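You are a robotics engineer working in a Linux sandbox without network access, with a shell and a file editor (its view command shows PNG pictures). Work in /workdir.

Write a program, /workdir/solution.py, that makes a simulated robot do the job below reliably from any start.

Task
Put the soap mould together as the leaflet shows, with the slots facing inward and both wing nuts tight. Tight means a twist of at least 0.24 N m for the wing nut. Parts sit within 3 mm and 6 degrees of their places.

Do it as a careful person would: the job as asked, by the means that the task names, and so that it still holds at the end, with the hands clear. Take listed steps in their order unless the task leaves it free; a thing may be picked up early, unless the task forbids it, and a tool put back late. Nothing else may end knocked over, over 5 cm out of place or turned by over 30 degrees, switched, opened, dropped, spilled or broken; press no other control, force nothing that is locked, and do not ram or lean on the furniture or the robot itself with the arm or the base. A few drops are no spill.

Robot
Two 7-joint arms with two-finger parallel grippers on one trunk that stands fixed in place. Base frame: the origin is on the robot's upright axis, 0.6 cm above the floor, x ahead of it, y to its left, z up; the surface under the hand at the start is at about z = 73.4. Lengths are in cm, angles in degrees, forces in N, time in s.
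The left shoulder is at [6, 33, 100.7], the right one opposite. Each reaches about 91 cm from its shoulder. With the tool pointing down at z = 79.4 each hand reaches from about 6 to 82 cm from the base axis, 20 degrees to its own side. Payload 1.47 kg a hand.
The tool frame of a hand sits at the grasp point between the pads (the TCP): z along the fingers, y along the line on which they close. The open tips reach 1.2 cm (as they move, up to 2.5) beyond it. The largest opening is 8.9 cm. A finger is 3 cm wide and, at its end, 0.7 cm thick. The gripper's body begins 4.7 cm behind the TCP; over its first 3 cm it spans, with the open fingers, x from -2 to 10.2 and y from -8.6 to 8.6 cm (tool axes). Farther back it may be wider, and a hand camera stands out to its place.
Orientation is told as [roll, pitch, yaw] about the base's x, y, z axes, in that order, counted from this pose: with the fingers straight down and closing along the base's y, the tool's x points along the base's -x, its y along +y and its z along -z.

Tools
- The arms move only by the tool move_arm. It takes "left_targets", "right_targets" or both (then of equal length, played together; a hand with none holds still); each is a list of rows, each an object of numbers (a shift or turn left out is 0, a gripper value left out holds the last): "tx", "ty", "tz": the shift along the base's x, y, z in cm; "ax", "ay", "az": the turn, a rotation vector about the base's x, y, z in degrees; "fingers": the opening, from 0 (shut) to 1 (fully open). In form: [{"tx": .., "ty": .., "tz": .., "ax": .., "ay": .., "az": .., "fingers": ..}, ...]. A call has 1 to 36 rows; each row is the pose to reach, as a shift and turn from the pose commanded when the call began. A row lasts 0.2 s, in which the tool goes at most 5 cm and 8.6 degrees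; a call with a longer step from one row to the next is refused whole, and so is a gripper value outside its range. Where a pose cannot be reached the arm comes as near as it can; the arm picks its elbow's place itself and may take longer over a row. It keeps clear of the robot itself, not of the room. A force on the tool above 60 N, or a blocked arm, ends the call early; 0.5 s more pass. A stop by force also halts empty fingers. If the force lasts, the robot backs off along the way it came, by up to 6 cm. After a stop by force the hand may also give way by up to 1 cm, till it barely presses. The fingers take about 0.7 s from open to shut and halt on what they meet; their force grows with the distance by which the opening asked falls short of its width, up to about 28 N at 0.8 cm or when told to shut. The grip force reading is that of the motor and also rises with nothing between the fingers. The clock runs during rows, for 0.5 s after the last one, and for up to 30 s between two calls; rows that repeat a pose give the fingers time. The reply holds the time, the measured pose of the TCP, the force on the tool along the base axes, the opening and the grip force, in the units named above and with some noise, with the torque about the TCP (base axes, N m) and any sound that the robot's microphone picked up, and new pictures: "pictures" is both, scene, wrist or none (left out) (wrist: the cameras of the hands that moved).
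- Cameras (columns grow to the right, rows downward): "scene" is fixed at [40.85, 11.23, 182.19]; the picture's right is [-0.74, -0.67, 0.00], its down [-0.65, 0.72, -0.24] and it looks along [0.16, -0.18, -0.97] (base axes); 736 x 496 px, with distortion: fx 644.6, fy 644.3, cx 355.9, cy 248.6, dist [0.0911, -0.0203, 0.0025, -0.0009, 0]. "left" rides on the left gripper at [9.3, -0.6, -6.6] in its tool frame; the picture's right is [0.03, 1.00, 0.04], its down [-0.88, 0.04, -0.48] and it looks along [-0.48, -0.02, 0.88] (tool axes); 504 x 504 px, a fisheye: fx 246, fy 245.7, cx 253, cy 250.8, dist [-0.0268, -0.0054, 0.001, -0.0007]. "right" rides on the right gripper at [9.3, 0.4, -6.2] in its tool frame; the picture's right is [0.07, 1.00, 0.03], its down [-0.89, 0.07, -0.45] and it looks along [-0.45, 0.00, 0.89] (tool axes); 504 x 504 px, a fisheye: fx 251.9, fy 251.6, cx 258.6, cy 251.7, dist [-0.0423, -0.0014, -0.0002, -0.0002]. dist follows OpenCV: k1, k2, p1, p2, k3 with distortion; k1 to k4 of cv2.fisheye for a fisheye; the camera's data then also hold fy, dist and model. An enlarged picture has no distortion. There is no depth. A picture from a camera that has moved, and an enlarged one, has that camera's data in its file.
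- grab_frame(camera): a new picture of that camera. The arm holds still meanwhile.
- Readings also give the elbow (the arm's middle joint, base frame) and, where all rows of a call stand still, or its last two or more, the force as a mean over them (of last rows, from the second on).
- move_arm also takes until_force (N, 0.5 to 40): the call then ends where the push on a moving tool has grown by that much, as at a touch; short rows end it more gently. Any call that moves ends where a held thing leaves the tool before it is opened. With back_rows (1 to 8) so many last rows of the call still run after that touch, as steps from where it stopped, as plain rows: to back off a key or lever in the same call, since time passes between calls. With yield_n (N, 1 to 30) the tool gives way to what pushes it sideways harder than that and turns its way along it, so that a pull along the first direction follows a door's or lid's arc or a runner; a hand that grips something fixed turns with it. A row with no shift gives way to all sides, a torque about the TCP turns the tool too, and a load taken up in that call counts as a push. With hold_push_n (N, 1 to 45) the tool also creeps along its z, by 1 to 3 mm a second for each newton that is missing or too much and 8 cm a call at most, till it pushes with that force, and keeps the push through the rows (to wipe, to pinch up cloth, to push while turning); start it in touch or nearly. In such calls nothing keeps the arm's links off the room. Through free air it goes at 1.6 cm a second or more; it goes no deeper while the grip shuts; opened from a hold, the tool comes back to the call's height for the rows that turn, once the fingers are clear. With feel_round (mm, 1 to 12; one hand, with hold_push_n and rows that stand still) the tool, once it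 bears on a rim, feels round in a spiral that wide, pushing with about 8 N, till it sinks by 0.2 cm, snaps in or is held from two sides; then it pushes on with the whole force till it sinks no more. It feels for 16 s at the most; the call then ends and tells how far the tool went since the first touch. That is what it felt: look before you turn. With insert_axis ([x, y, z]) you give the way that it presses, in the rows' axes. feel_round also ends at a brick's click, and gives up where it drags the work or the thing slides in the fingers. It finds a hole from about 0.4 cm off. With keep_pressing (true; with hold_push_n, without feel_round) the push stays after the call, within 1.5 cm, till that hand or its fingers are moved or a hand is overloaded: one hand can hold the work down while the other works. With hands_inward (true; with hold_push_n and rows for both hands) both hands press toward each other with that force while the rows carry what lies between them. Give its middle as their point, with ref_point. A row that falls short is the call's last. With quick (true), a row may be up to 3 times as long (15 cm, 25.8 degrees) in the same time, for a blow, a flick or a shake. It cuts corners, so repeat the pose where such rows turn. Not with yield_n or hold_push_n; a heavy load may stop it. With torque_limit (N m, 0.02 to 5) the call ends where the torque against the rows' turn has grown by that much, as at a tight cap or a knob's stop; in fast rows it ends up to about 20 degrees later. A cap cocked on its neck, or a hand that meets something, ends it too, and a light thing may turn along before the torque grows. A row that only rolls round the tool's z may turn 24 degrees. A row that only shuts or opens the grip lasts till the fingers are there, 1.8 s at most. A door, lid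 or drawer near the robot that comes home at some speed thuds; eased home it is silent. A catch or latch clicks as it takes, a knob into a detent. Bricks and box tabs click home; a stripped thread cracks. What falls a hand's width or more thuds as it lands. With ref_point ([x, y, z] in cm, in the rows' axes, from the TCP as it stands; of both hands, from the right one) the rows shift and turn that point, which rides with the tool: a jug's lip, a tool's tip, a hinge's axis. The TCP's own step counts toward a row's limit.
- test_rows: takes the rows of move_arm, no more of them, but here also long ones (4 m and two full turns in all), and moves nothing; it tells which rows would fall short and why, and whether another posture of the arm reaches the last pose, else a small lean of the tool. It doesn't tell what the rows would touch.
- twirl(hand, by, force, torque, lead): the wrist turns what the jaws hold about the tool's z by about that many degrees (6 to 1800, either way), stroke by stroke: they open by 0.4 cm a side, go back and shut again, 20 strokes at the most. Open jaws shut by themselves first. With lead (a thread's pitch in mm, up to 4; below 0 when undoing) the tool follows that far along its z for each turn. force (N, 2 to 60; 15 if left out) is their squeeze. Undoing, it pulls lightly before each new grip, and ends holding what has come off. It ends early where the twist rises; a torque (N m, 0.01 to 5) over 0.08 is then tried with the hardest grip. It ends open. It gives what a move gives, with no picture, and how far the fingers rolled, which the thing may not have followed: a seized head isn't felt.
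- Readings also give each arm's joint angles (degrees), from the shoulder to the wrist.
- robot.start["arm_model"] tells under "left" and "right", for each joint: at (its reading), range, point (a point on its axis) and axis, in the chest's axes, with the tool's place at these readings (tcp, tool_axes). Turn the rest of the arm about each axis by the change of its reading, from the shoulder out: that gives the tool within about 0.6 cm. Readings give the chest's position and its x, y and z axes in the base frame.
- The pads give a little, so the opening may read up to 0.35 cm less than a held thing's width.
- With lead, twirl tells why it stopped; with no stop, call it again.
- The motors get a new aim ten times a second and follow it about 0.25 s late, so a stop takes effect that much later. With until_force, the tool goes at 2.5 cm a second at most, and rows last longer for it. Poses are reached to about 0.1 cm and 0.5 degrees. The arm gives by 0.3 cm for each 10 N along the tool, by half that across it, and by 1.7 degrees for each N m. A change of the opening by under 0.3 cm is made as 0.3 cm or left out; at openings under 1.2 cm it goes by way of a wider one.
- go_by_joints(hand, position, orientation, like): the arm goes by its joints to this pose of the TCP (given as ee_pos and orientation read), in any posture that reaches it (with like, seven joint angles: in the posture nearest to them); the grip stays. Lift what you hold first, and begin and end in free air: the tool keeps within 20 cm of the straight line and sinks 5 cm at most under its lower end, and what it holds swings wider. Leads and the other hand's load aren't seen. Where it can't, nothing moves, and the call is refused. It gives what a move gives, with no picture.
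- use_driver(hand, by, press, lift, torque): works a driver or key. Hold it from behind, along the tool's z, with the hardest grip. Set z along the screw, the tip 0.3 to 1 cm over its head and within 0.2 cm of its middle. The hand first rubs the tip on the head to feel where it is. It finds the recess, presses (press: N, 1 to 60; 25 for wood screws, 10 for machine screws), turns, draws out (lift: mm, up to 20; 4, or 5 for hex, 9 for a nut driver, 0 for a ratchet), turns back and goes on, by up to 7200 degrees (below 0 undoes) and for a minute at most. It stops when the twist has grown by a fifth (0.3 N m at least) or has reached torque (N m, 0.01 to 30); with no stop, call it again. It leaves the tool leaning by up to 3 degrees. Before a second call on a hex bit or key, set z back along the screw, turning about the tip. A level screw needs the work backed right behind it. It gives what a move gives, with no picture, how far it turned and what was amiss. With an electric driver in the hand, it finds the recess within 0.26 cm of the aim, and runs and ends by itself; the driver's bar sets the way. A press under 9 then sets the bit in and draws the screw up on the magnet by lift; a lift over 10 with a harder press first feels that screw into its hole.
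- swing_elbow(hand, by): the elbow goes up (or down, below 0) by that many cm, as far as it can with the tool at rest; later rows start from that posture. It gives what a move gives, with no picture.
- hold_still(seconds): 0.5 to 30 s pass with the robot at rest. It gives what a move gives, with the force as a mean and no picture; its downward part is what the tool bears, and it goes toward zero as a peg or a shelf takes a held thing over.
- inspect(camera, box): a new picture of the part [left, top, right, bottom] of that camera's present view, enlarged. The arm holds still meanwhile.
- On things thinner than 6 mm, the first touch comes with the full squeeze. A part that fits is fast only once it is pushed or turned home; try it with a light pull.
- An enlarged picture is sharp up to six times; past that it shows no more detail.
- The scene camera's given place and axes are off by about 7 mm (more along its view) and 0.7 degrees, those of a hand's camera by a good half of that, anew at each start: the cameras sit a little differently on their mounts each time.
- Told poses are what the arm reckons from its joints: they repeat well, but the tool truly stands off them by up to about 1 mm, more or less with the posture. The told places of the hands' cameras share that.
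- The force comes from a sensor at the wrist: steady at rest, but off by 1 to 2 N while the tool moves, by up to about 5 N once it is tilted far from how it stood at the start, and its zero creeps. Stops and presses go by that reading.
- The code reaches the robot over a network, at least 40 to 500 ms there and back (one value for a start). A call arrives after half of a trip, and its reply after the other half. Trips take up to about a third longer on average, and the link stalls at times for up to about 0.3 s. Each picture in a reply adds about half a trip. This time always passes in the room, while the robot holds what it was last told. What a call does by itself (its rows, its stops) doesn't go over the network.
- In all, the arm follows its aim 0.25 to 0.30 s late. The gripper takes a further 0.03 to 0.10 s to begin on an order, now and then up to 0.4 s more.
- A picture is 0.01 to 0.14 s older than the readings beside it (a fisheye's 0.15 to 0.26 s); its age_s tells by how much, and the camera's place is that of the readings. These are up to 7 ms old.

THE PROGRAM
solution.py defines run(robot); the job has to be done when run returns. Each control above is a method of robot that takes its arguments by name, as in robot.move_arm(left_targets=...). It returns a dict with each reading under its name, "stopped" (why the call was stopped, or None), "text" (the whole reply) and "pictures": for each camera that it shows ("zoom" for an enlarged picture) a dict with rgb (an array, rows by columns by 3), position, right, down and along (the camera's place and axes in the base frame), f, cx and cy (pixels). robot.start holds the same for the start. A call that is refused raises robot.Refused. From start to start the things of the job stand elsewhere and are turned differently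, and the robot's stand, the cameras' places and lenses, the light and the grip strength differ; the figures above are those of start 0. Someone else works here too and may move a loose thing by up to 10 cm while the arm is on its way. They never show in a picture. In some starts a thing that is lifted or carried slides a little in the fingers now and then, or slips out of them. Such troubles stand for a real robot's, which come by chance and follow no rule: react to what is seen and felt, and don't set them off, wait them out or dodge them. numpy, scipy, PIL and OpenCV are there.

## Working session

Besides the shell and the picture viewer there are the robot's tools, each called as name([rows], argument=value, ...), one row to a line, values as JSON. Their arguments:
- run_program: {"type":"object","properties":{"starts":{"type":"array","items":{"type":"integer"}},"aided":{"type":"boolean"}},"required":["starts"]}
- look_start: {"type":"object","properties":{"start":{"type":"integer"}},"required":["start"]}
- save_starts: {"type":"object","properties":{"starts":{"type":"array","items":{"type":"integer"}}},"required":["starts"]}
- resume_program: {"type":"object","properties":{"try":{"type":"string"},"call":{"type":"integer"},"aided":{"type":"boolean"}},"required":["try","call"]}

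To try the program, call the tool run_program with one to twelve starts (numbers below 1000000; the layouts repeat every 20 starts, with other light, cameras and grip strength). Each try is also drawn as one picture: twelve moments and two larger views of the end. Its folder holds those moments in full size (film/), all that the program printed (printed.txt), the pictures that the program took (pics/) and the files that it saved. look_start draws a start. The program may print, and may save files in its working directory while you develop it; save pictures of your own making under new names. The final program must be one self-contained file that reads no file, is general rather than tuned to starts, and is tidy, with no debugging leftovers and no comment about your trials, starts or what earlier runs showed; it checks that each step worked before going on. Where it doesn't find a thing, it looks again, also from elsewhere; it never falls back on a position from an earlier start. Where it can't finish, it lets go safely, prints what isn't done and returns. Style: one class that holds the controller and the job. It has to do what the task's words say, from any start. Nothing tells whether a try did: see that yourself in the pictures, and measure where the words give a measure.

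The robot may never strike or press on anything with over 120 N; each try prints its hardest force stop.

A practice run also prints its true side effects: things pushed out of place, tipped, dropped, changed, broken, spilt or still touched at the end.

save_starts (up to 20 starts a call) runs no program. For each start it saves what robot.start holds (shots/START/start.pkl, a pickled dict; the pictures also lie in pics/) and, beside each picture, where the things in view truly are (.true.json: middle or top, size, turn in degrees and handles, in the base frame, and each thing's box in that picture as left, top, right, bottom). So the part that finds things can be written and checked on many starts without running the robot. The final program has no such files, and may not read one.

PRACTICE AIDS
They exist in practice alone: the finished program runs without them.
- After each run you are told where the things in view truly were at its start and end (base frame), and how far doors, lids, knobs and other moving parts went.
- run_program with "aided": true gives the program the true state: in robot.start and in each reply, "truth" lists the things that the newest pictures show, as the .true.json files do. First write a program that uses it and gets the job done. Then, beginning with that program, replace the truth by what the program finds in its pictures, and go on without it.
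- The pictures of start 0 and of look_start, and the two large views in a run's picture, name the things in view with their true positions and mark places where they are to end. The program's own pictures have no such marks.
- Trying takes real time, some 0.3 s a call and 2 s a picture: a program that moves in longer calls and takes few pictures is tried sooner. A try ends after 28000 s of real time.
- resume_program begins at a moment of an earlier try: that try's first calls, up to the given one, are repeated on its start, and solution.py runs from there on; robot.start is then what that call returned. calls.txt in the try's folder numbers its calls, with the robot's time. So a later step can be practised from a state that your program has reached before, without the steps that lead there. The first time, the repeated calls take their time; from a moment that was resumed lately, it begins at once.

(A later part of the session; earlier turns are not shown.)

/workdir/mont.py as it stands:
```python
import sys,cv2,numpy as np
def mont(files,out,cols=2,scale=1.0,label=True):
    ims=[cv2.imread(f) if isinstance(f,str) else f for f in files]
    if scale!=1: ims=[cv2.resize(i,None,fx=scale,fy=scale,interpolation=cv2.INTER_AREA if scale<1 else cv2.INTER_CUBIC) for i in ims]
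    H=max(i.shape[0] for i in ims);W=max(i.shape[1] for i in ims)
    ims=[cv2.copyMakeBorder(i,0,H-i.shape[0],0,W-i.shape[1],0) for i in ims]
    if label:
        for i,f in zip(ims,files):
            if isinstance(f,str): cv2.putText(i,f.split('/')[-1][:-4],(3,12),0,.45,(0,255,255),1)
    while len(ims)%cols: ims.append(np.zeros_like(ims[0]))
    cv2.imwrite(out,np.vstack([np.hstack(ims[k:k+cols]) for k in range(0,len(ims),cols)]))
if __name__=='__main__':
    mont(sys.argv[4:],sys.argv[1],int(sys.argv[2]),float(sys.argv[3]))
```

```bash
cd /workdir && ls && wc -l src/* dev.py lib.py && cat src/a_geom.py src/b_shapes.py
```

```text
__pycache__
build.sh
collect.py
dev.py
lg.sh
lib.py
mont.py
old
pics
runs
shm.py
shots
solution.py
src
start0
sv.py
t1.py
v
   96 src/a_geom.py
  208 src/b_shapes.py
  301 src/c_view.py
  142 src/d_arm.py
  210 src/e_motion.py
  131 src/f_find.py
  212 src/g_work.py
    2 src/z_run.py
   75 dev.py
   42 lib.py
 1419 total
"""Puts the soap mould together: boards, end boards, dividers, yokes and wing nuts, in the leaflet's order.

Things are found by fitting the edges of their models to pictures from the hand cameras.
Lengths are in cm and angles in degrees.
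"""
from functools import lru_cache
from itertools import product
from types import SimpleNamespace as Record

import cv2
import numpy as np
from scipy.ndimage import gaussian_filter1d, maximum_filter
from scipy.spatial import ConvexHull
from scipy.spatial.transform import Rotation

X, Y, Z = np.eye(3)
DOWN = np.diag([-1.0, 1.0, -1.0])


# ---------------------------------------------------------------- poses

def turn(axis, degrees=1.0):
    """Rotation matrix about a unit axis, or by a rotation vector."""
    return cv2.Rodrigues(np.radians(np.asarray(axis, float) * degrees))[0]


def rotvec(rotation):
    return Rotation.from_matrix(rotation).as_rotvec(degrees=True)


def pose(position=(0, 0, 0), rotation=np.eye(3)):
    matrix = np.eye(4)
    matrix[:3, :3], matrix[:3, 3] = rotation, position
    return matrix


def inverse(frame):
    return pose(-frame[:3, :3].T @ frame[:3, 3], frame[:3, :3].T)


def carry(frame, points):
    """Points of a frame in its parent's axes."""
    return np.asarray(points, float) @ frame[:3, :3].T + frame[:3, 3]


def shifted(frame, shift):
    """The pose, shifted along its parent's axes."""
    return pose(frame[:3, 3] + shift, frame[:3, :3])


def nudged(frame, step):
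    """The pose after a step (shift and rotation vector) in its own axes."""
    return frame @ pose(step[:3], turn(step[3:]))


def between(one, other, share):
    """The pose so far along the way from one pose to the other."""
    step = inverse(one) @ other
    return nudged(one, share * np.r_[step[:3, 3], rotvec(step[:3, :3])])


def gap(one, other):
    """Distance and angle between two poses."""
    cosine = (np.trace(one[:3, :3].T @ other[:3, :3]) - 1) / 2
    return norm(one[:3, 3] - other[:3, 3]), np.degrees(np.arccos(np.clip(cosine, -1, 1)))


def norm(vectors):
    return np.sqrt(np.square(vectors).sum(-1))


def unit(vectors):
    return vectors / np.maximum(norm(vectors), 1e-12)[..., None]


def heading(vectors):
    return np.degrees(np.arctan2(vectors[..., 1], vectors[..., 0]))


def angle(one, other):
    return np.degrees(np.arccos(np.clip(unit(one) @ unit(other), -1, 1)))


def swing(one, other):
    """The shortest rotation vector that takes one direction to the other."""
    return unit(np.cross(one, other)) * angle(one, other)


def wrapped(degrees):
    return (degrees + 180) % 360 - 180


def without(things, *left_out):
    return [thing for thing in things if not any(thing is other for other in left_out)]


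# ---------------------------------------------------------------- shapes

EDGE_STEP = 0.06
BASE_TOP, GROOVE_FLOOR, GROOVE_Y, STUD_X, STUD_TOP = 2.0, 1.2, 3.35, 13.95, 9.8
BOARD_HEIGHT, END_X, DIVIDER_X = 5.9, 11.95, 5.8
BOARD_TOP = GROOVE_FLOOR + BOARD_HEIGHT
YOKE_FEET, YOKE_HEIGHT = 1.2, 2.4
WING = [(0.55, 0.25), (1.28, 0.51), (1.87, 1.39), (1.77, 2.16), (1.1, 2.15), (0.55, 1.03)]


def both(half):
    return -half, half


def block(xs, ys, zs, top=0.0, corner=0.0):
    """Corner points of a box, with chamfers round its top and down its corners."""
    points = []
    for (z, inset), (x, sx), (y, sy) in product([(zs[0], 0), (zs[1] - top, 0), (zs[1], top)],
                                                [(min(xs), 1), (max(xs), -1)], [(min(ys), 1), (max(ys), -1)]):
        points += [(x + sx * (inset + corner), y + sy * inset, z), (x + sx * inset, y + sy * (inset + corner), z)]
    return points


def lathe(profile, x=0.0, phase=0.0):
    """Corner points of an upright body of revolution, from (radius, height) pairs."""
    return [(x + r * np.cos(a), r * np.sin(a), z) for r, z in profile for a in (np.arange(16) + phase) * np.pi / 8]


def pieces_of(kind):
    """Convex pieces of a thing at its nominal size; the origin is the middle of its foot."""
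    sides = (-1, 1)
    if kind == "base":
        rim = dict(zs=(0.5, BASE_TOP), top=0.1, corner=0.3)
        stud = [(0.3, STUD_TOP - 1.8), (0.3, STUD_TOP - 0.1), (0.2, STUD_TOP)]
        return ([block(both(16.5), both(5.75), (0, GROOVE_FLOOR), corner=0.3),
                 block(both(16.2), both(2.7), (0.5, BASE_TOP), top=0.1)]
                + [block(both(16.5), (4.0 * s, 5.75 * s), **rim) for s in sides]
                + [block((15.25 * s, 16.5 * s), both(5.75), **rim) for s in sides]
                + [lathe(stud, STUD_X * s) for s in sides]
                + [lathe([(0.26, 1), (0.26, STUD_TOP - 1.8)], STUD_X * s) for s in sides])
    if kind == "board":
        cuts = [0.2, DIVIDER_X - 0.2, DIVIDER_X + 0.2, END_X - 0.55, END_X + 0.55, 15.2]
        return ([block(both(15.2), (-0.6, 0.2), (0, BOARD_HEIGHT), top=0.09)]
                + [block(s * np.array(cuts[k:k + 2]), both(0.6), (0, BOARD_HEIGHT), top=0.09)
                   for s in sides for k in (0, 2, 4)])
    if kind == "end board":
        return [block(both(0.5), both(3.1), (0, 5.0), top=0.08)]
    if kind == "divider":
        return [block(both(0.15), both(3.1), (0, 5.0)), block(both(0.15), both(1.7), (1, 6.8))]
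    if kind == "yoke":
        return ([block(both(1.1), both(5.1), (YOKE_FEET, YOKE_HEIGHT), top=0.1, corner=0.2)]
                + [block(both(1.05), (4.05 * s, 5.0 * s), (0, YOKE_FEET + 0.1)) for s in sides])
    if kind == "wing nut":
        return ([lathe([(0.75, 0), (0.79, 0.04), (0.79, 0.96), (0.75, 1.0)], phase=0.5)]
                + [[(s * x, y, z) for x, z in WING for y in both(0.15)] for s in sides])
    if kind == "plate rack":
        return [block(both(10), both(4.5), (0, 2.4), top=0.1, corner=0.2)]
    if kind == "board rack":
        return ([block(both(7), both(1.2), (0, 0.8))]
                + [block((5.75 * s, 8.25 * s), both(5), (0, 0.8)) for s in sides]
                + [block((5.75 * s, 8.25 * s), ys, (0, 2.4), top=0.08)
                   for s in sides for ys in ((-5, -3.48), both(2.12), (3.48, 5))])
    if kind == "fingertip":
        return [[(s * x, y, z) for s in sides for y in ys for x, z in ((half, -3), (half, end - 0.2), (half - 0.2, end))]
                for half, ys, end in ((1.5, (0, 0.27), 0), (1.55, (0.22, 0.7), 0.05))]
    if kind == "finger":
        knuckle = [(0.3, -3.7), (1.25, -2.8), (4.2, -6.0), (4.2, -8.0), (0.3, -8.0)]
        return [block(both(1.58), (0, 0.72), (-3.7, 0.06), top=0.05), block(both(1.58), (0.3, 1.25), (-4.5, -1.55)),
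                [(x, y, z) for x in both(1.7) for y, z in knuckle]]
    if kind == "palm":
        return [block(both(2.4), both(4.9), (-8, -4.7)) + block(both(3.8), both(5.2), (-17, -8))]
    if kind == "cuff":
        camera = [(8.1, -5.7), (10.5, -7.0), (11.8, -9.5), (4.7, -18), (3.5, -16)]
        return [[(x, y, z) for x, z in camera for y in both(2.8)], block((-6.3, -3), both(2), (-17, -8.3)),
                block(both(4.8), both(4.8), (-31, -16), corner=2.8)]
    raise KeyError(kind)


def depth(shape, points):
    """How far points lie inside a shape (above 0) or, at least, outside it (below 0)."""
    return -np.min([(points @ planes[:, :3].T + planes[:, 3]).max(1) for planes in shape.planes], axis=0)


def edge_rows(hull, step):
    """Rows of point, tangent and the two face normals along the edges of a convex hull."""
    edges = {}
    for face, corners in enumerate(hull.simplices):
        for k, other in enumerate(hull.neighbors[face]):
            normals = hull.equations[[face, other], :3]
            if normals[0] @ normals[1] < 0.9999:
                edges[tuple(sorted(np.delete(corners, k)))] = normals.ravel()
    for ends, normals in edges.items():
        a, b = hull.points[list(ends)]
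        count = max(1, int(norm(b - a) / step))
        along = (np.arange(count)[:, None] + 0.5) / count
        yield np.hstack([a + along * (b - a), np.tile(np.r_[unit(b - a), normals], (count, 1))])


def ring_rows(radius, height, facing):
    """The same rows for the rim of an upright hole."""
    angles = np.arange(0, 2 * np.pi, EDGE_STEP / radius)
    cos, sin, one = np.cos(angles), np.sin(angles), np.ones_like(angles)
    return np.c_[radius * cos, radius * sin, height * one, -sin, cos, 0 * one,
                 0 * one, 0 * one, facing * one, -cos, -sin, 0 * one]


def make_shape(pieces):
    """A union of convex pieces; its skin is a set of points along all their edges."""
    hulls = [ConvexHull(piece) for piece in pieces]
    corners = np.vstack([hull.points[hull.vertices] for hull in hulls])
    low, high = corners.min(0), corners.max(0)
    skin = np.vstack([corners] + [rows[:, :3] for hull in hulls for rows in edge_rows(hull, 0.35)])
    return Record(hulls=hulls, planes=[np.unique(hull.equations.round(7), axis=0) for hull in hulls], skin=skin,
                  corners=corners, low=low, high=high, box=np.array(list(product(*zip(low, high)))),
                  middle=(low + high) / 2, radius=norm(high - low) / 2)


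@lru_cache(None)
def shape_of(kind):
    return make_shape(pieces_of(kind))


@lru_cache(None)
def edges_of(kind):
    """Closely spaced points on the edges that a thing can show: not those inside it or on its flat seams."""
    shape = shape_of(kind)
    rows = np.vstack([rows for hull in shape.hulls for rows in edge_rows(hull, EDGE_STEP)])
    across = np.cross(rows[:, 3:6], rows[:, 6:9])
    filled = sum(depth(shape, rows[:, :3] + 0.01 * (np.cos(a) * rows[:, 6:9] + np.sin(a) * across)) > -1e-4
                 for a in (np.arange(36) + 0.25) * np.pi / 18)
    holes = {"yoke": [(0.47, YOKE_HEIGHT, 1)], "wing nut": [(0.33, 0, -1), (0.33, 1.0, 1)]}.get(kind, [])
    rows = np.vstack([rows[(filled != 18) & (filled < 35)]] + [ring_rows(*hole) for hole in holes])
    normals = rows[:, 6:].reshape(-1, 2, 3)
    return Record(points=rows[:, :3], tangents=rows[:, 3:6], normals=normals,
                  smooth=(normals[:, 0] * normals[:, 1]).sum(1) > 0.85, rank=np.arange(len(rows)) * 0.6180339887 % 1)


@lru_cache(None)
def filling_of(kind):
    """Points spread through the inside of a thing."""
    shape = shape_of(kind)
    points = np.random.default_rng(0).uniform(shape.low, shape.high, (4000, 3))
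    return points[depth(shape, points) > 0.08][:150]


# ---------------------------------------------------------------- things

def make_thing(kind, frame, scale=1.0, shape=None):
    return Record(kind=kind, shape=shape or shape_of(kind), frame=frame, scale=scale, carrier=None, seat=None)


def moved(thing, frame):
    """A copy of the thing at another pose."""
    return make_thing(thing.kind, frame, thing.scale, thing.shape)


def outward(thing, points):
    """Points of a thing's model in the base frame."""
    return carry(thing.frame, np.asarray(points, float) * thing.scale)


def inward(thing, points):
    return (points - thing.frame[:3, 3]) @ thing.frame[:3, :3] / thing.scale


def middle(thing):
    return outward(thing, thing.shape.middle)


def corners(things):
    return np.vstack([outward(thing, thing.shape.corners) for thing in things])


def hides(thing, points, eye, margin=-0.012):
    """Whether the thing, grown by the margin, lies between each point and the eye."""
    shape, points = thing.shape, inward(thing, points)
    rays = inward(thing, eye) - points
    share = np.clip(((shape.middle - points) * rays).sum(1) / (rays * rays).sum(1), 0, 1)
    near = np.flatnonzero(norm(points + share[:, None] * rays - shape.middle) < shape.radius + margin + 0.1)
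    hidden = np.zeros(len(points), bool)
    for planes in shape.planes:
        if not len(near):
            break
        rate = rays[near] @ planes[:, :3].T
        rate[np.abs(rate) < 1e-9] = 1e-9
        cross = (margin - points[near] @ planes[:, :3].T - planes[:, 3]) / rate
        hit = np.where(rate < 0, cross, 0).max(1) < np.where(rate > 0, cross, 1).min(1).clip(None, 1)
        hidden[near[hit]] = True
        near = near[~hit]
    return hidden


def touches(one, other, margin):
    """Whether two things come nearer to each other than the margin."""
    for a, b in ((one, other), (other, one)):
        box = inward(b, outward(a, a.shape.box))
        if (box.min(0) > b.shape.high + margin).any() or (box.max(0) < b.shape.low - margin).any():
            return False
    return any(reaches(b, outward(a, a.shape.skin), margin) for a, b in ((one, other), (other, one)))


def reaches(thing, points, margin):
    """Whether the thing comes nearer to any of the points than the margin."""
    points = inward(thing, points)
    points = points[((points > thing.shape.low - margin) & (points < thing.shape.high + margin)).all(1)]
    return len(points) > 0 and depth(thing.shape, points).max() > -margin
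```

```bash
cd /workdir && cat src/c_view.py src/d_arm.py
```

```text
# ---------------------------------------------------------------- pictures

MOUNT_SPREAD = np.array([0.4, 0.4, 0.4, 0.45, 0.45, 0.45])
STANCE_SPREAD = np.array([0.04, 0.04, 0.04, 0.06, 0.06, 0.06])
CHART_CELL = 0.5


def camera_pose(picture):
    u, _, vt = np.linalg.svd(np.c_[picture["right"], picture["down"], picture["along"]])
    return pose(picture["position"], u @ vt)


def make_lens(picture):
    return Record(size=np.array(np.shape(picture["rgb"])[1::-1]), centre=np.array([picture["cx"], picture["cy"]]),
                  focal=np.array([picture["f"], picture.get("fy", picture["f"])]),
                  fisheye=picture["dist"] if picture.get("model") == "fisheye" else None)


def make_stance(told, mount, blinds):
    """Where a camera stood: its told pose, its mount's correction, the arm's own error, and what blocked it."""
    return Record(told=told, mount=mount, slack=np.zeros(6), blinds=blinds)


def make_view(picture, stance):
    rgb = np.asarray(picture["rgb"], np.float32)
    return Record(lens=make_lens(picture), stance=stance, tones=np.log(cv2.GaussianBlur(rgb, (0, 0), 0.7) + 25))


def eye_of(stance):
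    return nudged(stance.told, stance.mount + stance.slack)


def project(lens, eye, points):
    """Pixels of points in the base frame, for a camera at that pose."""
    local = (points - eye[:3, 3]) @ eye[:3, :3]
    if lens.fisheye is None:
        gain = 1 / np.maximum(local[..., 2], 1e-3)
    else:
        radius = np.maximum(norm(local[..., :2]), 1e-9)
        theta = np.minimum(np.arctan2(radius, local[..., 2]), 1.3)
        gain = theta * np.polyval(np.r_[lens.fisheye[::-1], 1], theta ** 2) / radius
    return local[..., :2] * gain[..., None] * lens.focal + lens.centre


def shows(lens, pixels):
    inside = ((pixels > 4) & (pixels < lens.size - 5)).all(-1)
    return inside if lens.fisheye is None else inside & (norm(pixels - lens.centre) < 0.48 * lens.size[0])


def box_round(lens, eye, points):
    """The box of a fisheye picture whose undistorted enlargement just holds the points."""
    local = carry(inverse(eye), points)
    flat = (local[:, :2] / np.maximum(local[:, 2:], 1e-3)).clip(-1.1, 1.1)
    centre, half = (flat.min(0) + flat.max(0)) / 2, max(0.53 * np.ptp(flat, axis=0).max(), 0.17)
    square = np.array([(*(centre + offset), 1) for offset in product(both(half), repeat=2)])
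    pixels = project(lens, np.eye(4), square).clip(0, lens.size - 1)
    return [float(edge) for edge in (max(pixels[:2, 0]), max(pixels[::2, 1]), min(pixels[2:, 0]), min(pixels[1::2, 1]))]


def sample(image, pixels):
    pixels = np.clip(pixels, -1e4, 1e4).astype(np.float32)
    return cv2.remap(image, pixels[..., 0], pixels[..., 1], cv2.INTER_LINEAR, borderMode=cv2.BORDER_REPLICATE)


def facing(thing, eye):
    """Which of a thing's edge points would be drawn as seen from a point, were nothing in the way."""
    edges = edges_of(thing.kind)
    faces = (edges.normals * (inward(thing, eye) - edges.points)[:, None]).sum(2) > 0
    return np.where(edges.smooth, faces[:, 0] != faces[:, 1], faces.any(1))


def outline(view, thing, scenery, spacing=6.0):
    """Points and tangents, in the model's axes, of the thing's edges that a view shows, so many pixels apart."""
    edges, eye = edges_of(thing.kind), eye_of(view.stance)
    index = np.flatnonzero(facing(thing, eye[:3, 3]))
    pixels = project(view.lens, eye, outward(thing, edges.points[index]))
    ahead = project(view.lens, eye, outward(thing, edges.points[index] + EDGE_STEP * edges.tangents[index]))
    index = index[shows(view.lens, pixels) & (edges.rank[index] < norm(ahead - pixels) / spacing)]
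    screens = [(other, -0.012) for other in [thing] + without(scenery, thing)]
    for other, margin in screens + [(blind, 0.1) for blind in view.stance.blinds]:
        if len(index):
            index = index[~hides(other, outward(thing, edges.points[index]), eye[:3, 3], margin)]
    return edges.points[index], edges.tangents[index]


def make_match(view, thing, scenery, doubt):
    """The picture edges that lie near a thing's edges, which may be off by about so many cm."""
    points, tangents = outline(view, thing, scenery)
    if not len(points):
        return None
    eye, places = eye_of(view.stance), outward(thing, points)
    pixels = project(view.lens, eye, places)
    along = unit(project(view.lens, eye, outward(thing, points + 0.01 * tangents)) - pixels)
    normals = along[:, ::-1] * [1, -1]
    sigma = np.clip(doubt * view.lens.focal[0] / np.median(norm(places - eye[:3, 3])), 0.9, 40)
    offsets = np.arange(-int(2.5 * sigma) - 4, int(2.5 * sigma) + 5)
    lines = pixels[:, None] + offsets[:, None] * normals[:, None]
    profiles = np.array([sample(view.tones, lines + k * along[:, None]) for k in (-3, -1.5, 0, 1.5, 3)])
    slopes = gaussian_filter1d(profiles, 0.7, axis=2, order=1, mode="nearest")
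    slope, drift = norm(slopes.mean(0)), norm(slopes[0] + slopes[1] - slopes[3] - slopes[4]) / 4
    before, here, after = slope[:, :-2], slope[:, 1:-1], slope[:, 2:]
    peaks = np.where((here >= before) & (here > after), here - 0.5 * drift[:, 1:-1], 0).clip(0)
    tops = offsets[1:-1] + np.clip(0.5 * (before - after) / np.minimum(before - 2 * here + after, -1e-9), -0.5, 0.5)
    best = np.argsort(-peaks, axis=1)[:, :6]
    peaks = np.take_along_axis(peaks, best, 1)
    return Record(view=view, thing=thing, points=points, pixels=pixels, normals=normals, sigma=sigma,
                  offsets=np.take_along_axis(tops, best, 1), strengths=peaks ** 2 / (peaks ** 2 + 0.05 ** 2))


def residuals(match, eye):
    """For a match's points: their places, how far off their picture edges they are, weights and gradients."""
    places = outward(match.thing, match.points)
    probes = project(match.view.lens, eye, places + 1e-3 * np.eye(4, 3, -1)[:, None])
    probes = ((probes - match.pixels) * match.normals).sum(2)
    errors = probes[0][:, None] - match.offsets
    votes = match.strengths * np.exp(-0.5 * (errors / match.sigma) ** 2)
    total, match.support = votes.sum(1), votes.max(1)
    weights = total / (total + 0.3) / (2 * match.sigma) ** 2
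    return places, (votes * errors).sum(1) / (total + 1e-9), weights, (probes[1:] - probes[0]).T / 1e-3


def leverage(frame, places, gradients):
    """How residuals change with a step of the frame that their points ride on."""
    gradients, arms = gradients @ frame[:3, :3], (places - frame[:3, 3]) @ frame[:3, :3]
    return np.c_[gradients, np.radians(np.cross(arms, gradients))]


def group(things, spread, frame=None):
    """Things that move as one, by about this spread of shifts and turns along the frame's axes."""
    frame = pose(middle(things[0])) if frame is None else frame
    return Record(things=things, spread=np.asarray(spread, float), frame=frame, step=np.zeros(6))


def fit(views, groups, scenery, doubt, mounts=(), rescale=False):
    """Moves the groups till their edges lie on the views' edges, and notes each thing's support (0 to 1).

    The given camera mounts are corrected along with them, and so is the things' common size, if asked.
    """
    stances = list({id(view.stance): view.stance for view in views}.values())
    growth = np.zeros(1)
    unknowns = ([(each.step, each.spread) for each in groups] + [(mount, MOUNT_SPREAD) for mount in mounts]
                + [(stance.slack, STANCE_SPREAD) for stance in stances if len(stances) > 1]
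                + [(growth, [0.05])] * rescale)
    slots = {id(values): 6 * k + np.arange(len(values)) for k, (values, _) in enumerate(unknowns)}
    prior = np.concatenate([spread for _, spread in unknowns]) ** -2.0
    things = [(thing, each) for each in groups for thing in each.things]
    scenery = without(scenery, *(thing for thing, _ in things)) + [thing for thing, _ in things]
    for sigma in np.geomspace(doubt, 0.02, 2 + int(np.log(doubt / 0.02) / 0.6)):
        matches = [(make_match(view, thing, scenery, sigma), each) for view in views for thing, each in things]
        matches = [(match, each) for match, each in matches if match]
        for _ in range(5):
            normal, pull = np.diag(prior), prior * np.concatenate([values for values, _ in unknowns])
            eyes = {id(stance): eye_of(stance) for stance in stances}
            for match, each in matches:
                stance = match.view.stance
                places, errors, weights, gradients = residuals(match, eyes[id(stance)])
                of_eye = -leverage(eyes[id(stance)], places, gradients)
                of_size = (gradients * (places - each.frame[:3, 3])).sum(1, keepdims=True)
                parts = [(slots[id(values)], columns) for values, columns in
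                         ((each.step, leverage(each.frame, places, gradients)), (stance.mount, of_eye),
                          (stance.slack, of_eye), (growth, of_size)) if id(values) in slots]
                index, jacobian = np.concatenate([p[0] for p in parts]), np.hstack([p[1] for p in parts])
                normal[np.ix_(index, index)] += jacobian.T @ (jacobian * weights[:, None])
                pull[index] += jacobian.T @ (weights * errors)
            steps = -1.3 * np.linalg.solve(normal, pull)
            for values, _ in unknowns:
                values += steps[slots[id(values)]]
            factor = 1 + steps[-1] if rescale else 1
            for each in groups:
                before, each.frame = inverse(each.frame), nudged(each.frame, steps[slots[id(each.step)]])
                for thing in each.things:
                    local = before @ thing.frame
                    thing.frame = each.frame @ pose(local[:3, 3] * factor, local[:3, :3])
                    thing.scale *= factor
    for thing, _ in things:
        seen = np.concatenate([np.zeros(5)] + [match.support for match, _ in matches if match.thing is thing])
        thing.support, thing.seen = seen.mean(), len(seen) - 5
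    return np.concatenate([np.zeros(5)] + [match.support for match, _ in matches]).mean()


def from_above(view, xs, ys, height):
    """The view's tones on a level grid, and which cells it shows."""
    grid = np.stack(np.meshgrid(xs, ys, [height], indexing="ij"), -1)[:, :, 0]
    pixels = project(view.lens, eye_of(view.stance), grid)
    return sample(view.tones, pixels), shows(view.lens, pixels)


def edge_maps(view, xs, ys, height):
    """For twelve directions: how much each cell of a level grid looks like an edge across that direction."""
    tones, shown = from_above(view, xs, ys, height)
    tones = cv2.GaussianBlur(tones, (0, 0), 0.6)
    dx, dy = np.gradient(tones, axis=(0, 1))
    xx, xy, yy = (cv2.GaussianBlur((a * b).sum(2), (0, 0), 0.8) for a, b in ((dx, dx), (dx, dy), (dy, dy)))
    sharpness = np.hypot(xx - yy, 2 * xy)
    strength, direction = shown * sharpness / (xx + yy + 0.06 ** 2), np.arctan2(2 * xy, xx - yy)
    maps = [(strength * np.cos(direction - k * np.pi / 6).clip(0) ** 2).astype(np.float32) for k in range(12)]
    return [each - 0.7 * cv2.blur(each, (13, 13)) for each in maps]


def search(view, things, centre, half, sweep, count):
    """The likeliest shifts and turns over the table for things that are given standing at x = y = 0."""
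    cell, points, tangents = 0.2, [], []
    for thing in things:
        edges = edges_of(thing.kind)
        places, along = outward(thing, edges.points), edges.tangents @ thing.frame[:3, :3].T
        index = np.flatnonzero(facing(thing, middle(thing) + 300 * Z) & (np.abs(along[:, 2]) < 0.3))
        for other, side in product(things, (X, -X, Y, -Y)):
            index = index[~hides(other, places[index], middle(thing) + 300 * Z + 150 * side)]
        index = index[np.argsort(edges.rank[index])[:120 // len(things) + 10]]
        points, tangents = points + [places[index]], tangents + [along[index]]
    points, normals = np.vstack(points), heading(np.vstack(tangents)) + 90
    levels = np.round((points[:, 2] - points[:, 2].max()) / 0.5) * 0.5 + points[:, 2].max() - 0.05
    radius = norm(points[:, :2]).max()
    rim, (nx, ny) = int(radius / cell) + 2, (2 * np.asarray(half) / cell).astype(int)
    xs, ys = (centre[k] - half[k] + cell * np.arange(-rim, n + rim) for k, n in enumerate((nx, ny)))
    maps = {level: edge_maps(view, xs, ys, level) for level in set(levels)}
    turns = np.arange(0, sweep, min(8.0, np.degrees(0.4 / radius)))
    best, best_turn = np.full((nx, ny), -1e9, np.float32), np.zeros((nx, ny))
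    for yaw in turns:
        total = np.zeros((nx, ny), np.float32)
        cells = np.round((points @ turn(Z, yaw).T)[:, :2] / cell).astype(int) + rim
        for level, way, (i, j) in zip(levels, np.round((normals + yaw) / 15).astype(int) % 12, cells):
            total += maps[level][way][i:i + nx, j:j + ny]
        best_turn[total > best] = yaw
        np.maximum(best, total, out=best)
    peaks = np.argwhere(best == maximum_filter(best, 9))
    peaks = peaks[np.argsort(-best[tuple(peaks.T)])[:count]]
    return [(best[i, j] / len(points), pose((xs[i + rim], ys[j + rim], 0), turn(Z, best_turn[i, j]))) for i, j in peaks]


def is_table(tones):
    """Which tones have the blue of the table."""
    return tones[..., 2] - tones[..., :2].max(-1) > 0.15


def tones_at(view, points, scenery):
    """The view's tones at points, and which of the points it shows."""
    eye = eye_of(view.stance)
    pixels = project(view.lens, eye, points)
    shown = shows(view.lens, pixels)
    for other in scenery + view.stance.blinds:
        shown &= ~hides(other, points, eye[:3, 3])
    return sample(view.tones, pixels[None])[0], shown


def solidity(views, things, scenery):
    """The share of the things' bodies in place of which the views show no table."""
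    points = np.vstack([outward(thing, filling_of(thing.kind)) for thing in things])
    seen = np.concatenate([~is_table(tones[shown]) for view in views
                           for tones, shown in [tones_at(view, points, without(scenery, *things))]])
    return seen.sum() / max(1, len(seen))


def face_slots(views, board, scenery):
    """Turns a board's model round if the views show the slots' notches on its other side."""
    slots = np.array([0, *both(DIVIDER_X), *both(END_X)])
    points = [(x + aside, y, BOARD_HEIGHT) for y, aside, x in product(both(0.4), (0, -1.1, 1.1), slots)]
    contrast = np.zeros(2)
    for view in views:
        tones, shown = tones_at(view, outward(board, points), without(scenery, board))
        tones = tones.reshape(2, 3, -1, 3)
        contrast += norm(tones[:, :1] - tones[:, 1:]).min(1) @ shown.reshape(6, -1).all(0)
    if contrast[0] > contrast[1]:
        board.frame = board.frame @ pose(rotation=turn(Z, 180))


def chart_of(views, table):
    """A map of the table: the cells that some view shows bare, and those that are white and never bare."""
    xs, ys = np.arange(10, 108, CHART_CELL), np.arange(-70, 70, CHART_CELL)
    bare, white = np.zeros((2, len(xs), len(ys)), bool)
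    for view in views:
        tones, shown = from_above(view, xs, ys, table)
        blue = shown & is_table(tones)
        if blue.any():
            bare |= blue
            white |= shown & (np.ptp(tones, axis=2) < 0.22) & (tones.mean(2) > np.median(tones[blue].mean(1)) + 0.1)
    white = cv2.morphologyEx(white.astype(np.uint8), cv2.MORPH_CLOSE, np.ones((5, 5))) & ~bare & (xs > 45)[:, None]
    white, bare = (cv2.morphologyEx(mask.astype(np.uint8), cv2.MORPH_OPEN, np.ones((5, 5))) for mask in (white, bare))
    return Record(xs=xs, ys=ys, bare=bare, white=white)


def biggest_patch(chart, mask):
    """The corners of the convex outline of the biggest patch in a mask of the chart."""
    contours = cv2.findContours(mask, cv2.RETR_EXTERNAL, cv2.CHAIN_APPROX_SIMPLE)[0]
    if not contours:
        raise RuntimeError("the table and the leaflet are not in sight")
    hull = cv2.approxPolyDP(cv2.convexHull(max(contours, key=cv2.contourArea)), 3, True)[:, 0]
    return np.c_[chart.xs[hull[:, 1]], chart.ys[hull[:, 0]]]


def leaflet_on(chart, table):
    """A wedge round the leaflet, which leans back from the front edge of the white patch."""
    hull = biggest_patch(chart, chart.white)
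    ends = max(zip(hull, np.roll(hull, 1, 0)), key=lambda e: min(abs(e[0] - e[1])[1], 38) - 0.5 * (e[0] + e[1])[0])
    a, b = sorted(ends, key=lambda end: end[1])
    half, height = norm(b - a) / 2 + 1, 29.5
    wedge = [(x, y, z) for x, z in ((-0.3, 0), (0.42 * height, height), (22, 0)) for y in both(half)]
    frame = pose((*(a + b) / 2, table), turn(Z, heading(b - a) - 90))
    return make_thing("leaflet", frame, shape=make_shape([wedge]))


# ---------------------------------------------------------------- the arm

FULL_OPENING, PAD_HALF = 8.87, 1.5
UPPER_ARM, FOREARM, FOREARM_DIP, WRIST_OFFSET, HAND_LENGTH, LINK_RADIUS = 29.8, 35.1, 12.75, 7.6, 24.7, 6.0
STRETCH, ROLL_RANGE = 64.2, 166.0


def tip_of(opening):
    """How far the fingertips reach beyond the TCP."""
    return np.sqrt(5.5 ** 2 - (opening / 2 - 0.9) ** 2) - 3.0


def gripper(tool, opening):
    """The two fingers, the palm and the cuff with the camera."""
    finger = pose((0, opening / 2, tip_of(opening)))
    return [make_thing("finger", tool @ finger), make_thing("finger", tool @ pose(rotation=turn(Z, 180)) @ finger),
            make_thing("palm", tool), make_thing("cuff", tool)]


def pointing(position, yaw, lean=np.zeros(3)):
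    """A tool pose: fingers down, turned about the vertical, then leaned by a level rotation vector."""
    return pose(position, turn(lean) @ turn(Z, yaw) @ DOWN)


def yaw_and_lean(tool):
    lean = swing(-Z, tool[:3, 2])
    return heading(-turn(-lean) @ tool[:3, 0]), lean


def posture(shoulder, tool):
    """About how the arm stands, elbow up, for a tool pose."""
    fingers = tool[:3, 2]
    wrist = flange = tool[:3, 3] - HAND_LENGTH * fingers
    for _ in range(4):
        reach = wrist - shoulder
        stretch, side = norm(reach), unit(np.array([-reach[1], reach[0], 0]))
        bend = np.degrees(np.arccos(min(1, (FOREARM ** 2 + stretch ** 2 - UPPER_ARM ** 2) / (2 * FOREARM * stretch))))
        forearm = turn(side, bend + FOREARM_DIP) @ reach / stretch
        offset = unit(forearm - (forearm @ fingers) * fingers)
        wrist = flange - WRIST_OFFSET * offset
    elbow = wrist - FOREARM * turn(side, -FOREARM_DIP) @ forearm
    return Record(stretch=norm(wrist - shoulder), links=np.linspace(wrist, elbow, 6), flex=angle(forearm, fingers),
                  roll=heading(offset @ tool[:3, :3]), outward=np.array([side[1], -side[0], 0]))


def in_reach(stand):
    return 22 < stand.stretch < STRETCH + 0.1 and 12 < stand.flex < 150 and abs(stand.roll) < ROLL_RANGE


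def drawn_in(shoulder, tool):
    """The tool pose, brought toward the shoulder as far as it is out of reach."""
    for _ in range(4):
        stand = posture(shoulder, tool)
        if stand.stretch <= STRETCH:
            break
        tool = shifted(tool, -1.1 * (stand.stretch - STRETCH) * stand.outward)
    return tool


def line(start, end, step=4.0, swivel=7.0):
    """Poses along the straight way to a pose, without the first."""
    distance, degrees = gap(start, end)
    count = int(max(distance / step, degrees / swivel)) + 1
    return [between(start, end, k / count) for k in range(1, count + 1)]


def arc(start, end, laps, bow):
    """Poses along a way that bows out by a vector and turns the short way round, or by so many laps more."""
    (yaw, lean), (last_yaw, last_lean) = yaw_and_lean(start), yaw_and_lean(end)
    sweep, shift = wrapped(last_yaw - yaw) + 360 * laps, end[:3, 3] - start[:3, 3]
    count = int(max((norm(shift) + 4 * norm(bow)) / 4.0, np.hypot(sweep, norm(last_lean - lean)) / 6.5)) + 1
    shares = np.cumsum(np.r_[0.3, 0.7, np.ones(count - 1), 0.7, 0.3]) / (count + 1)
    return [pointing(start[:3, 3] + s * shift + 4 * s * (1 - s) * bow, yaw + s * sweep, lean + s * (last_lean - lean))
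            for s in shares]


def rows_for(start, tools):
    """The rows of move_arm for as many of these poses as fit into one call."""
    steps = np.array([np.r_[tool[:3, 3] - start[:3, 3], rotvec(tool[:3, :3] @ start[:3, :3].T)] for tool in tools[:36]])
    jumps = np.flatnonzero(norm(np.diff(steps[:, 3:], axis=0)) > 8.5)
    return [dict(zip(("tx", "ty", "tz", "ax", "ay", "az"), step))
            for step in steps[:jumps[0] + 1 if len(jumps) else None].tolist()]


# ---------------------------------------------------------------- grasps and seats

# Ways to hold each part: the axis that the fingers close along, the width there,
# the points to hold (the best first), and how far below such a point the pads reach.
HOLDS = {
    "board": [(Y, 1.2, [(x, 0, 4.7) for x in (0, -2.5, 2.5, -4.5, 4.5)], 1.2)],
    "end board": [(X, 1.0, [(0, y, 4.35) for y in (0, -2.15, 2.15)], 0.7)],
    "divider": [(X, 0.3, [(0, 0, 6.0)], 0.7)],
    "yoke": [(X, 2.2, [(0, y, 1.9) for y in (0, -1, 1)], 0.5)],
    "wing nut": [(X, 3.74, [(0, 0, 1.7)], 0.8)],
}
# Each part's seats in the base's axes, in the leaflet's order, and the height over them at which it enters.
SEATS = {
    "board": [pose((0, s * GROOVE_Y, GROOVE_FLOOR), turn(Z, 90 + 90 * s)) for s in (-1, 1)],
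    "end board": [pose((x, 0, BASE_TOP)) for x in both(END_X)],
    "divider": [pose((x, 0, BASE_TOP)) for x in (0, *both(DIVIDER_X))],
    "yoke": [pose((x, 0, BOARD_TOP - YOKE_FEET)) for x in both(STUD_X)],
    "wing nut": [pose((x, 0, BOARD_TOP - YOKE_FEET + YOKE_HEIGHT)) for x in both(STUD_X)],
}
ENTRY = {"board": 0.8, "end board": 5.1, "divider": 5.1, "yoke": 2.7, "wing nut": 1.5}
SPINS = {"board": (0,), "end board": (0, 180), "divider": (0, 180), "yoke": (0, 180), "wing nut": range(0, 360, 30)}


def grasps(part, table, twists=(0,)):
    """Tool poses that take the part where it lies. A twisted one turns the part as the fingers close."""
    for axis, width, points, bite in HOLDS[part.kind]:
        if abs(part.frame[2, :3] @ axis) > 0.6:
            continue
        for (rank, point), twist, side, lean in product(enumerate(points), twists, (1, -1), range(-60, 61, 10)):
            anchor = outward(part, point)
            spin = pose(anchor, turn(Z, twist)) @ pose(-anchor)
            closing = side * spin[:3, :3] @ part.frame[:3, :3] @ axis
            up = unit(Z - closing[2] * closing)
            fingers = turn(closing, lean) @ -up
            across = np.cross(closing, fingers)
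            edge = across if across @ up >= 0 else -across
            below, slope = min(bite, anchor[2] - table - 0.22), max(np.tan(np.radians(abs(lean))), 1e-6)
            chord = min(below / slope, 2 * PAD_HALF * np.hypot(1, slope) - below * slope) - below * slope
            tip = anchor - below * up - chord / 2 * unit(edge - (edge @ up) * up) + PAD_HALF * edge
            tool = pose(tip - tip_of(width * part.scale) * fingers, np.c_[across, closing, fingers])
            yield Record(tool=tool, grip=inverse(tool) @ spin @ part.frame, width=width * part.scale, axis=side * axis,
                         opening=min(FULL_OPENING, width + 1.6 + 0.1 * abs(twist)), point=np.array(point),
                         cost=0.15 * ((rank + 1) // 2) + (lean / 35) ** 2 + abs(twist) / 25)


def pinched(part, grasp, tool):
    """A part's pose in the tool's axes once the pads have squared and centred it."""
    grip = inverse(tool) @ part.frame
    point = carry(grip, grasp.point * part.scale)
    rotation = turn(swing(grip[:3, :3] @ grasp.axis, Y)) @ grip[:3, :3]
    return pose(point * [1, 0, 1] - rotation @ grasp.point * part.scale, rotation)


def strain(stand):
    """A cost for postures near the ends of the arm's range."""
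    return (max(0, stand.stretch - 56) / 8) ** 2 + (max(0, abs(stand.roll) - 130) / 30) ** 2 + (max(0, 35 - stand.flex) / 15) ** 2
```

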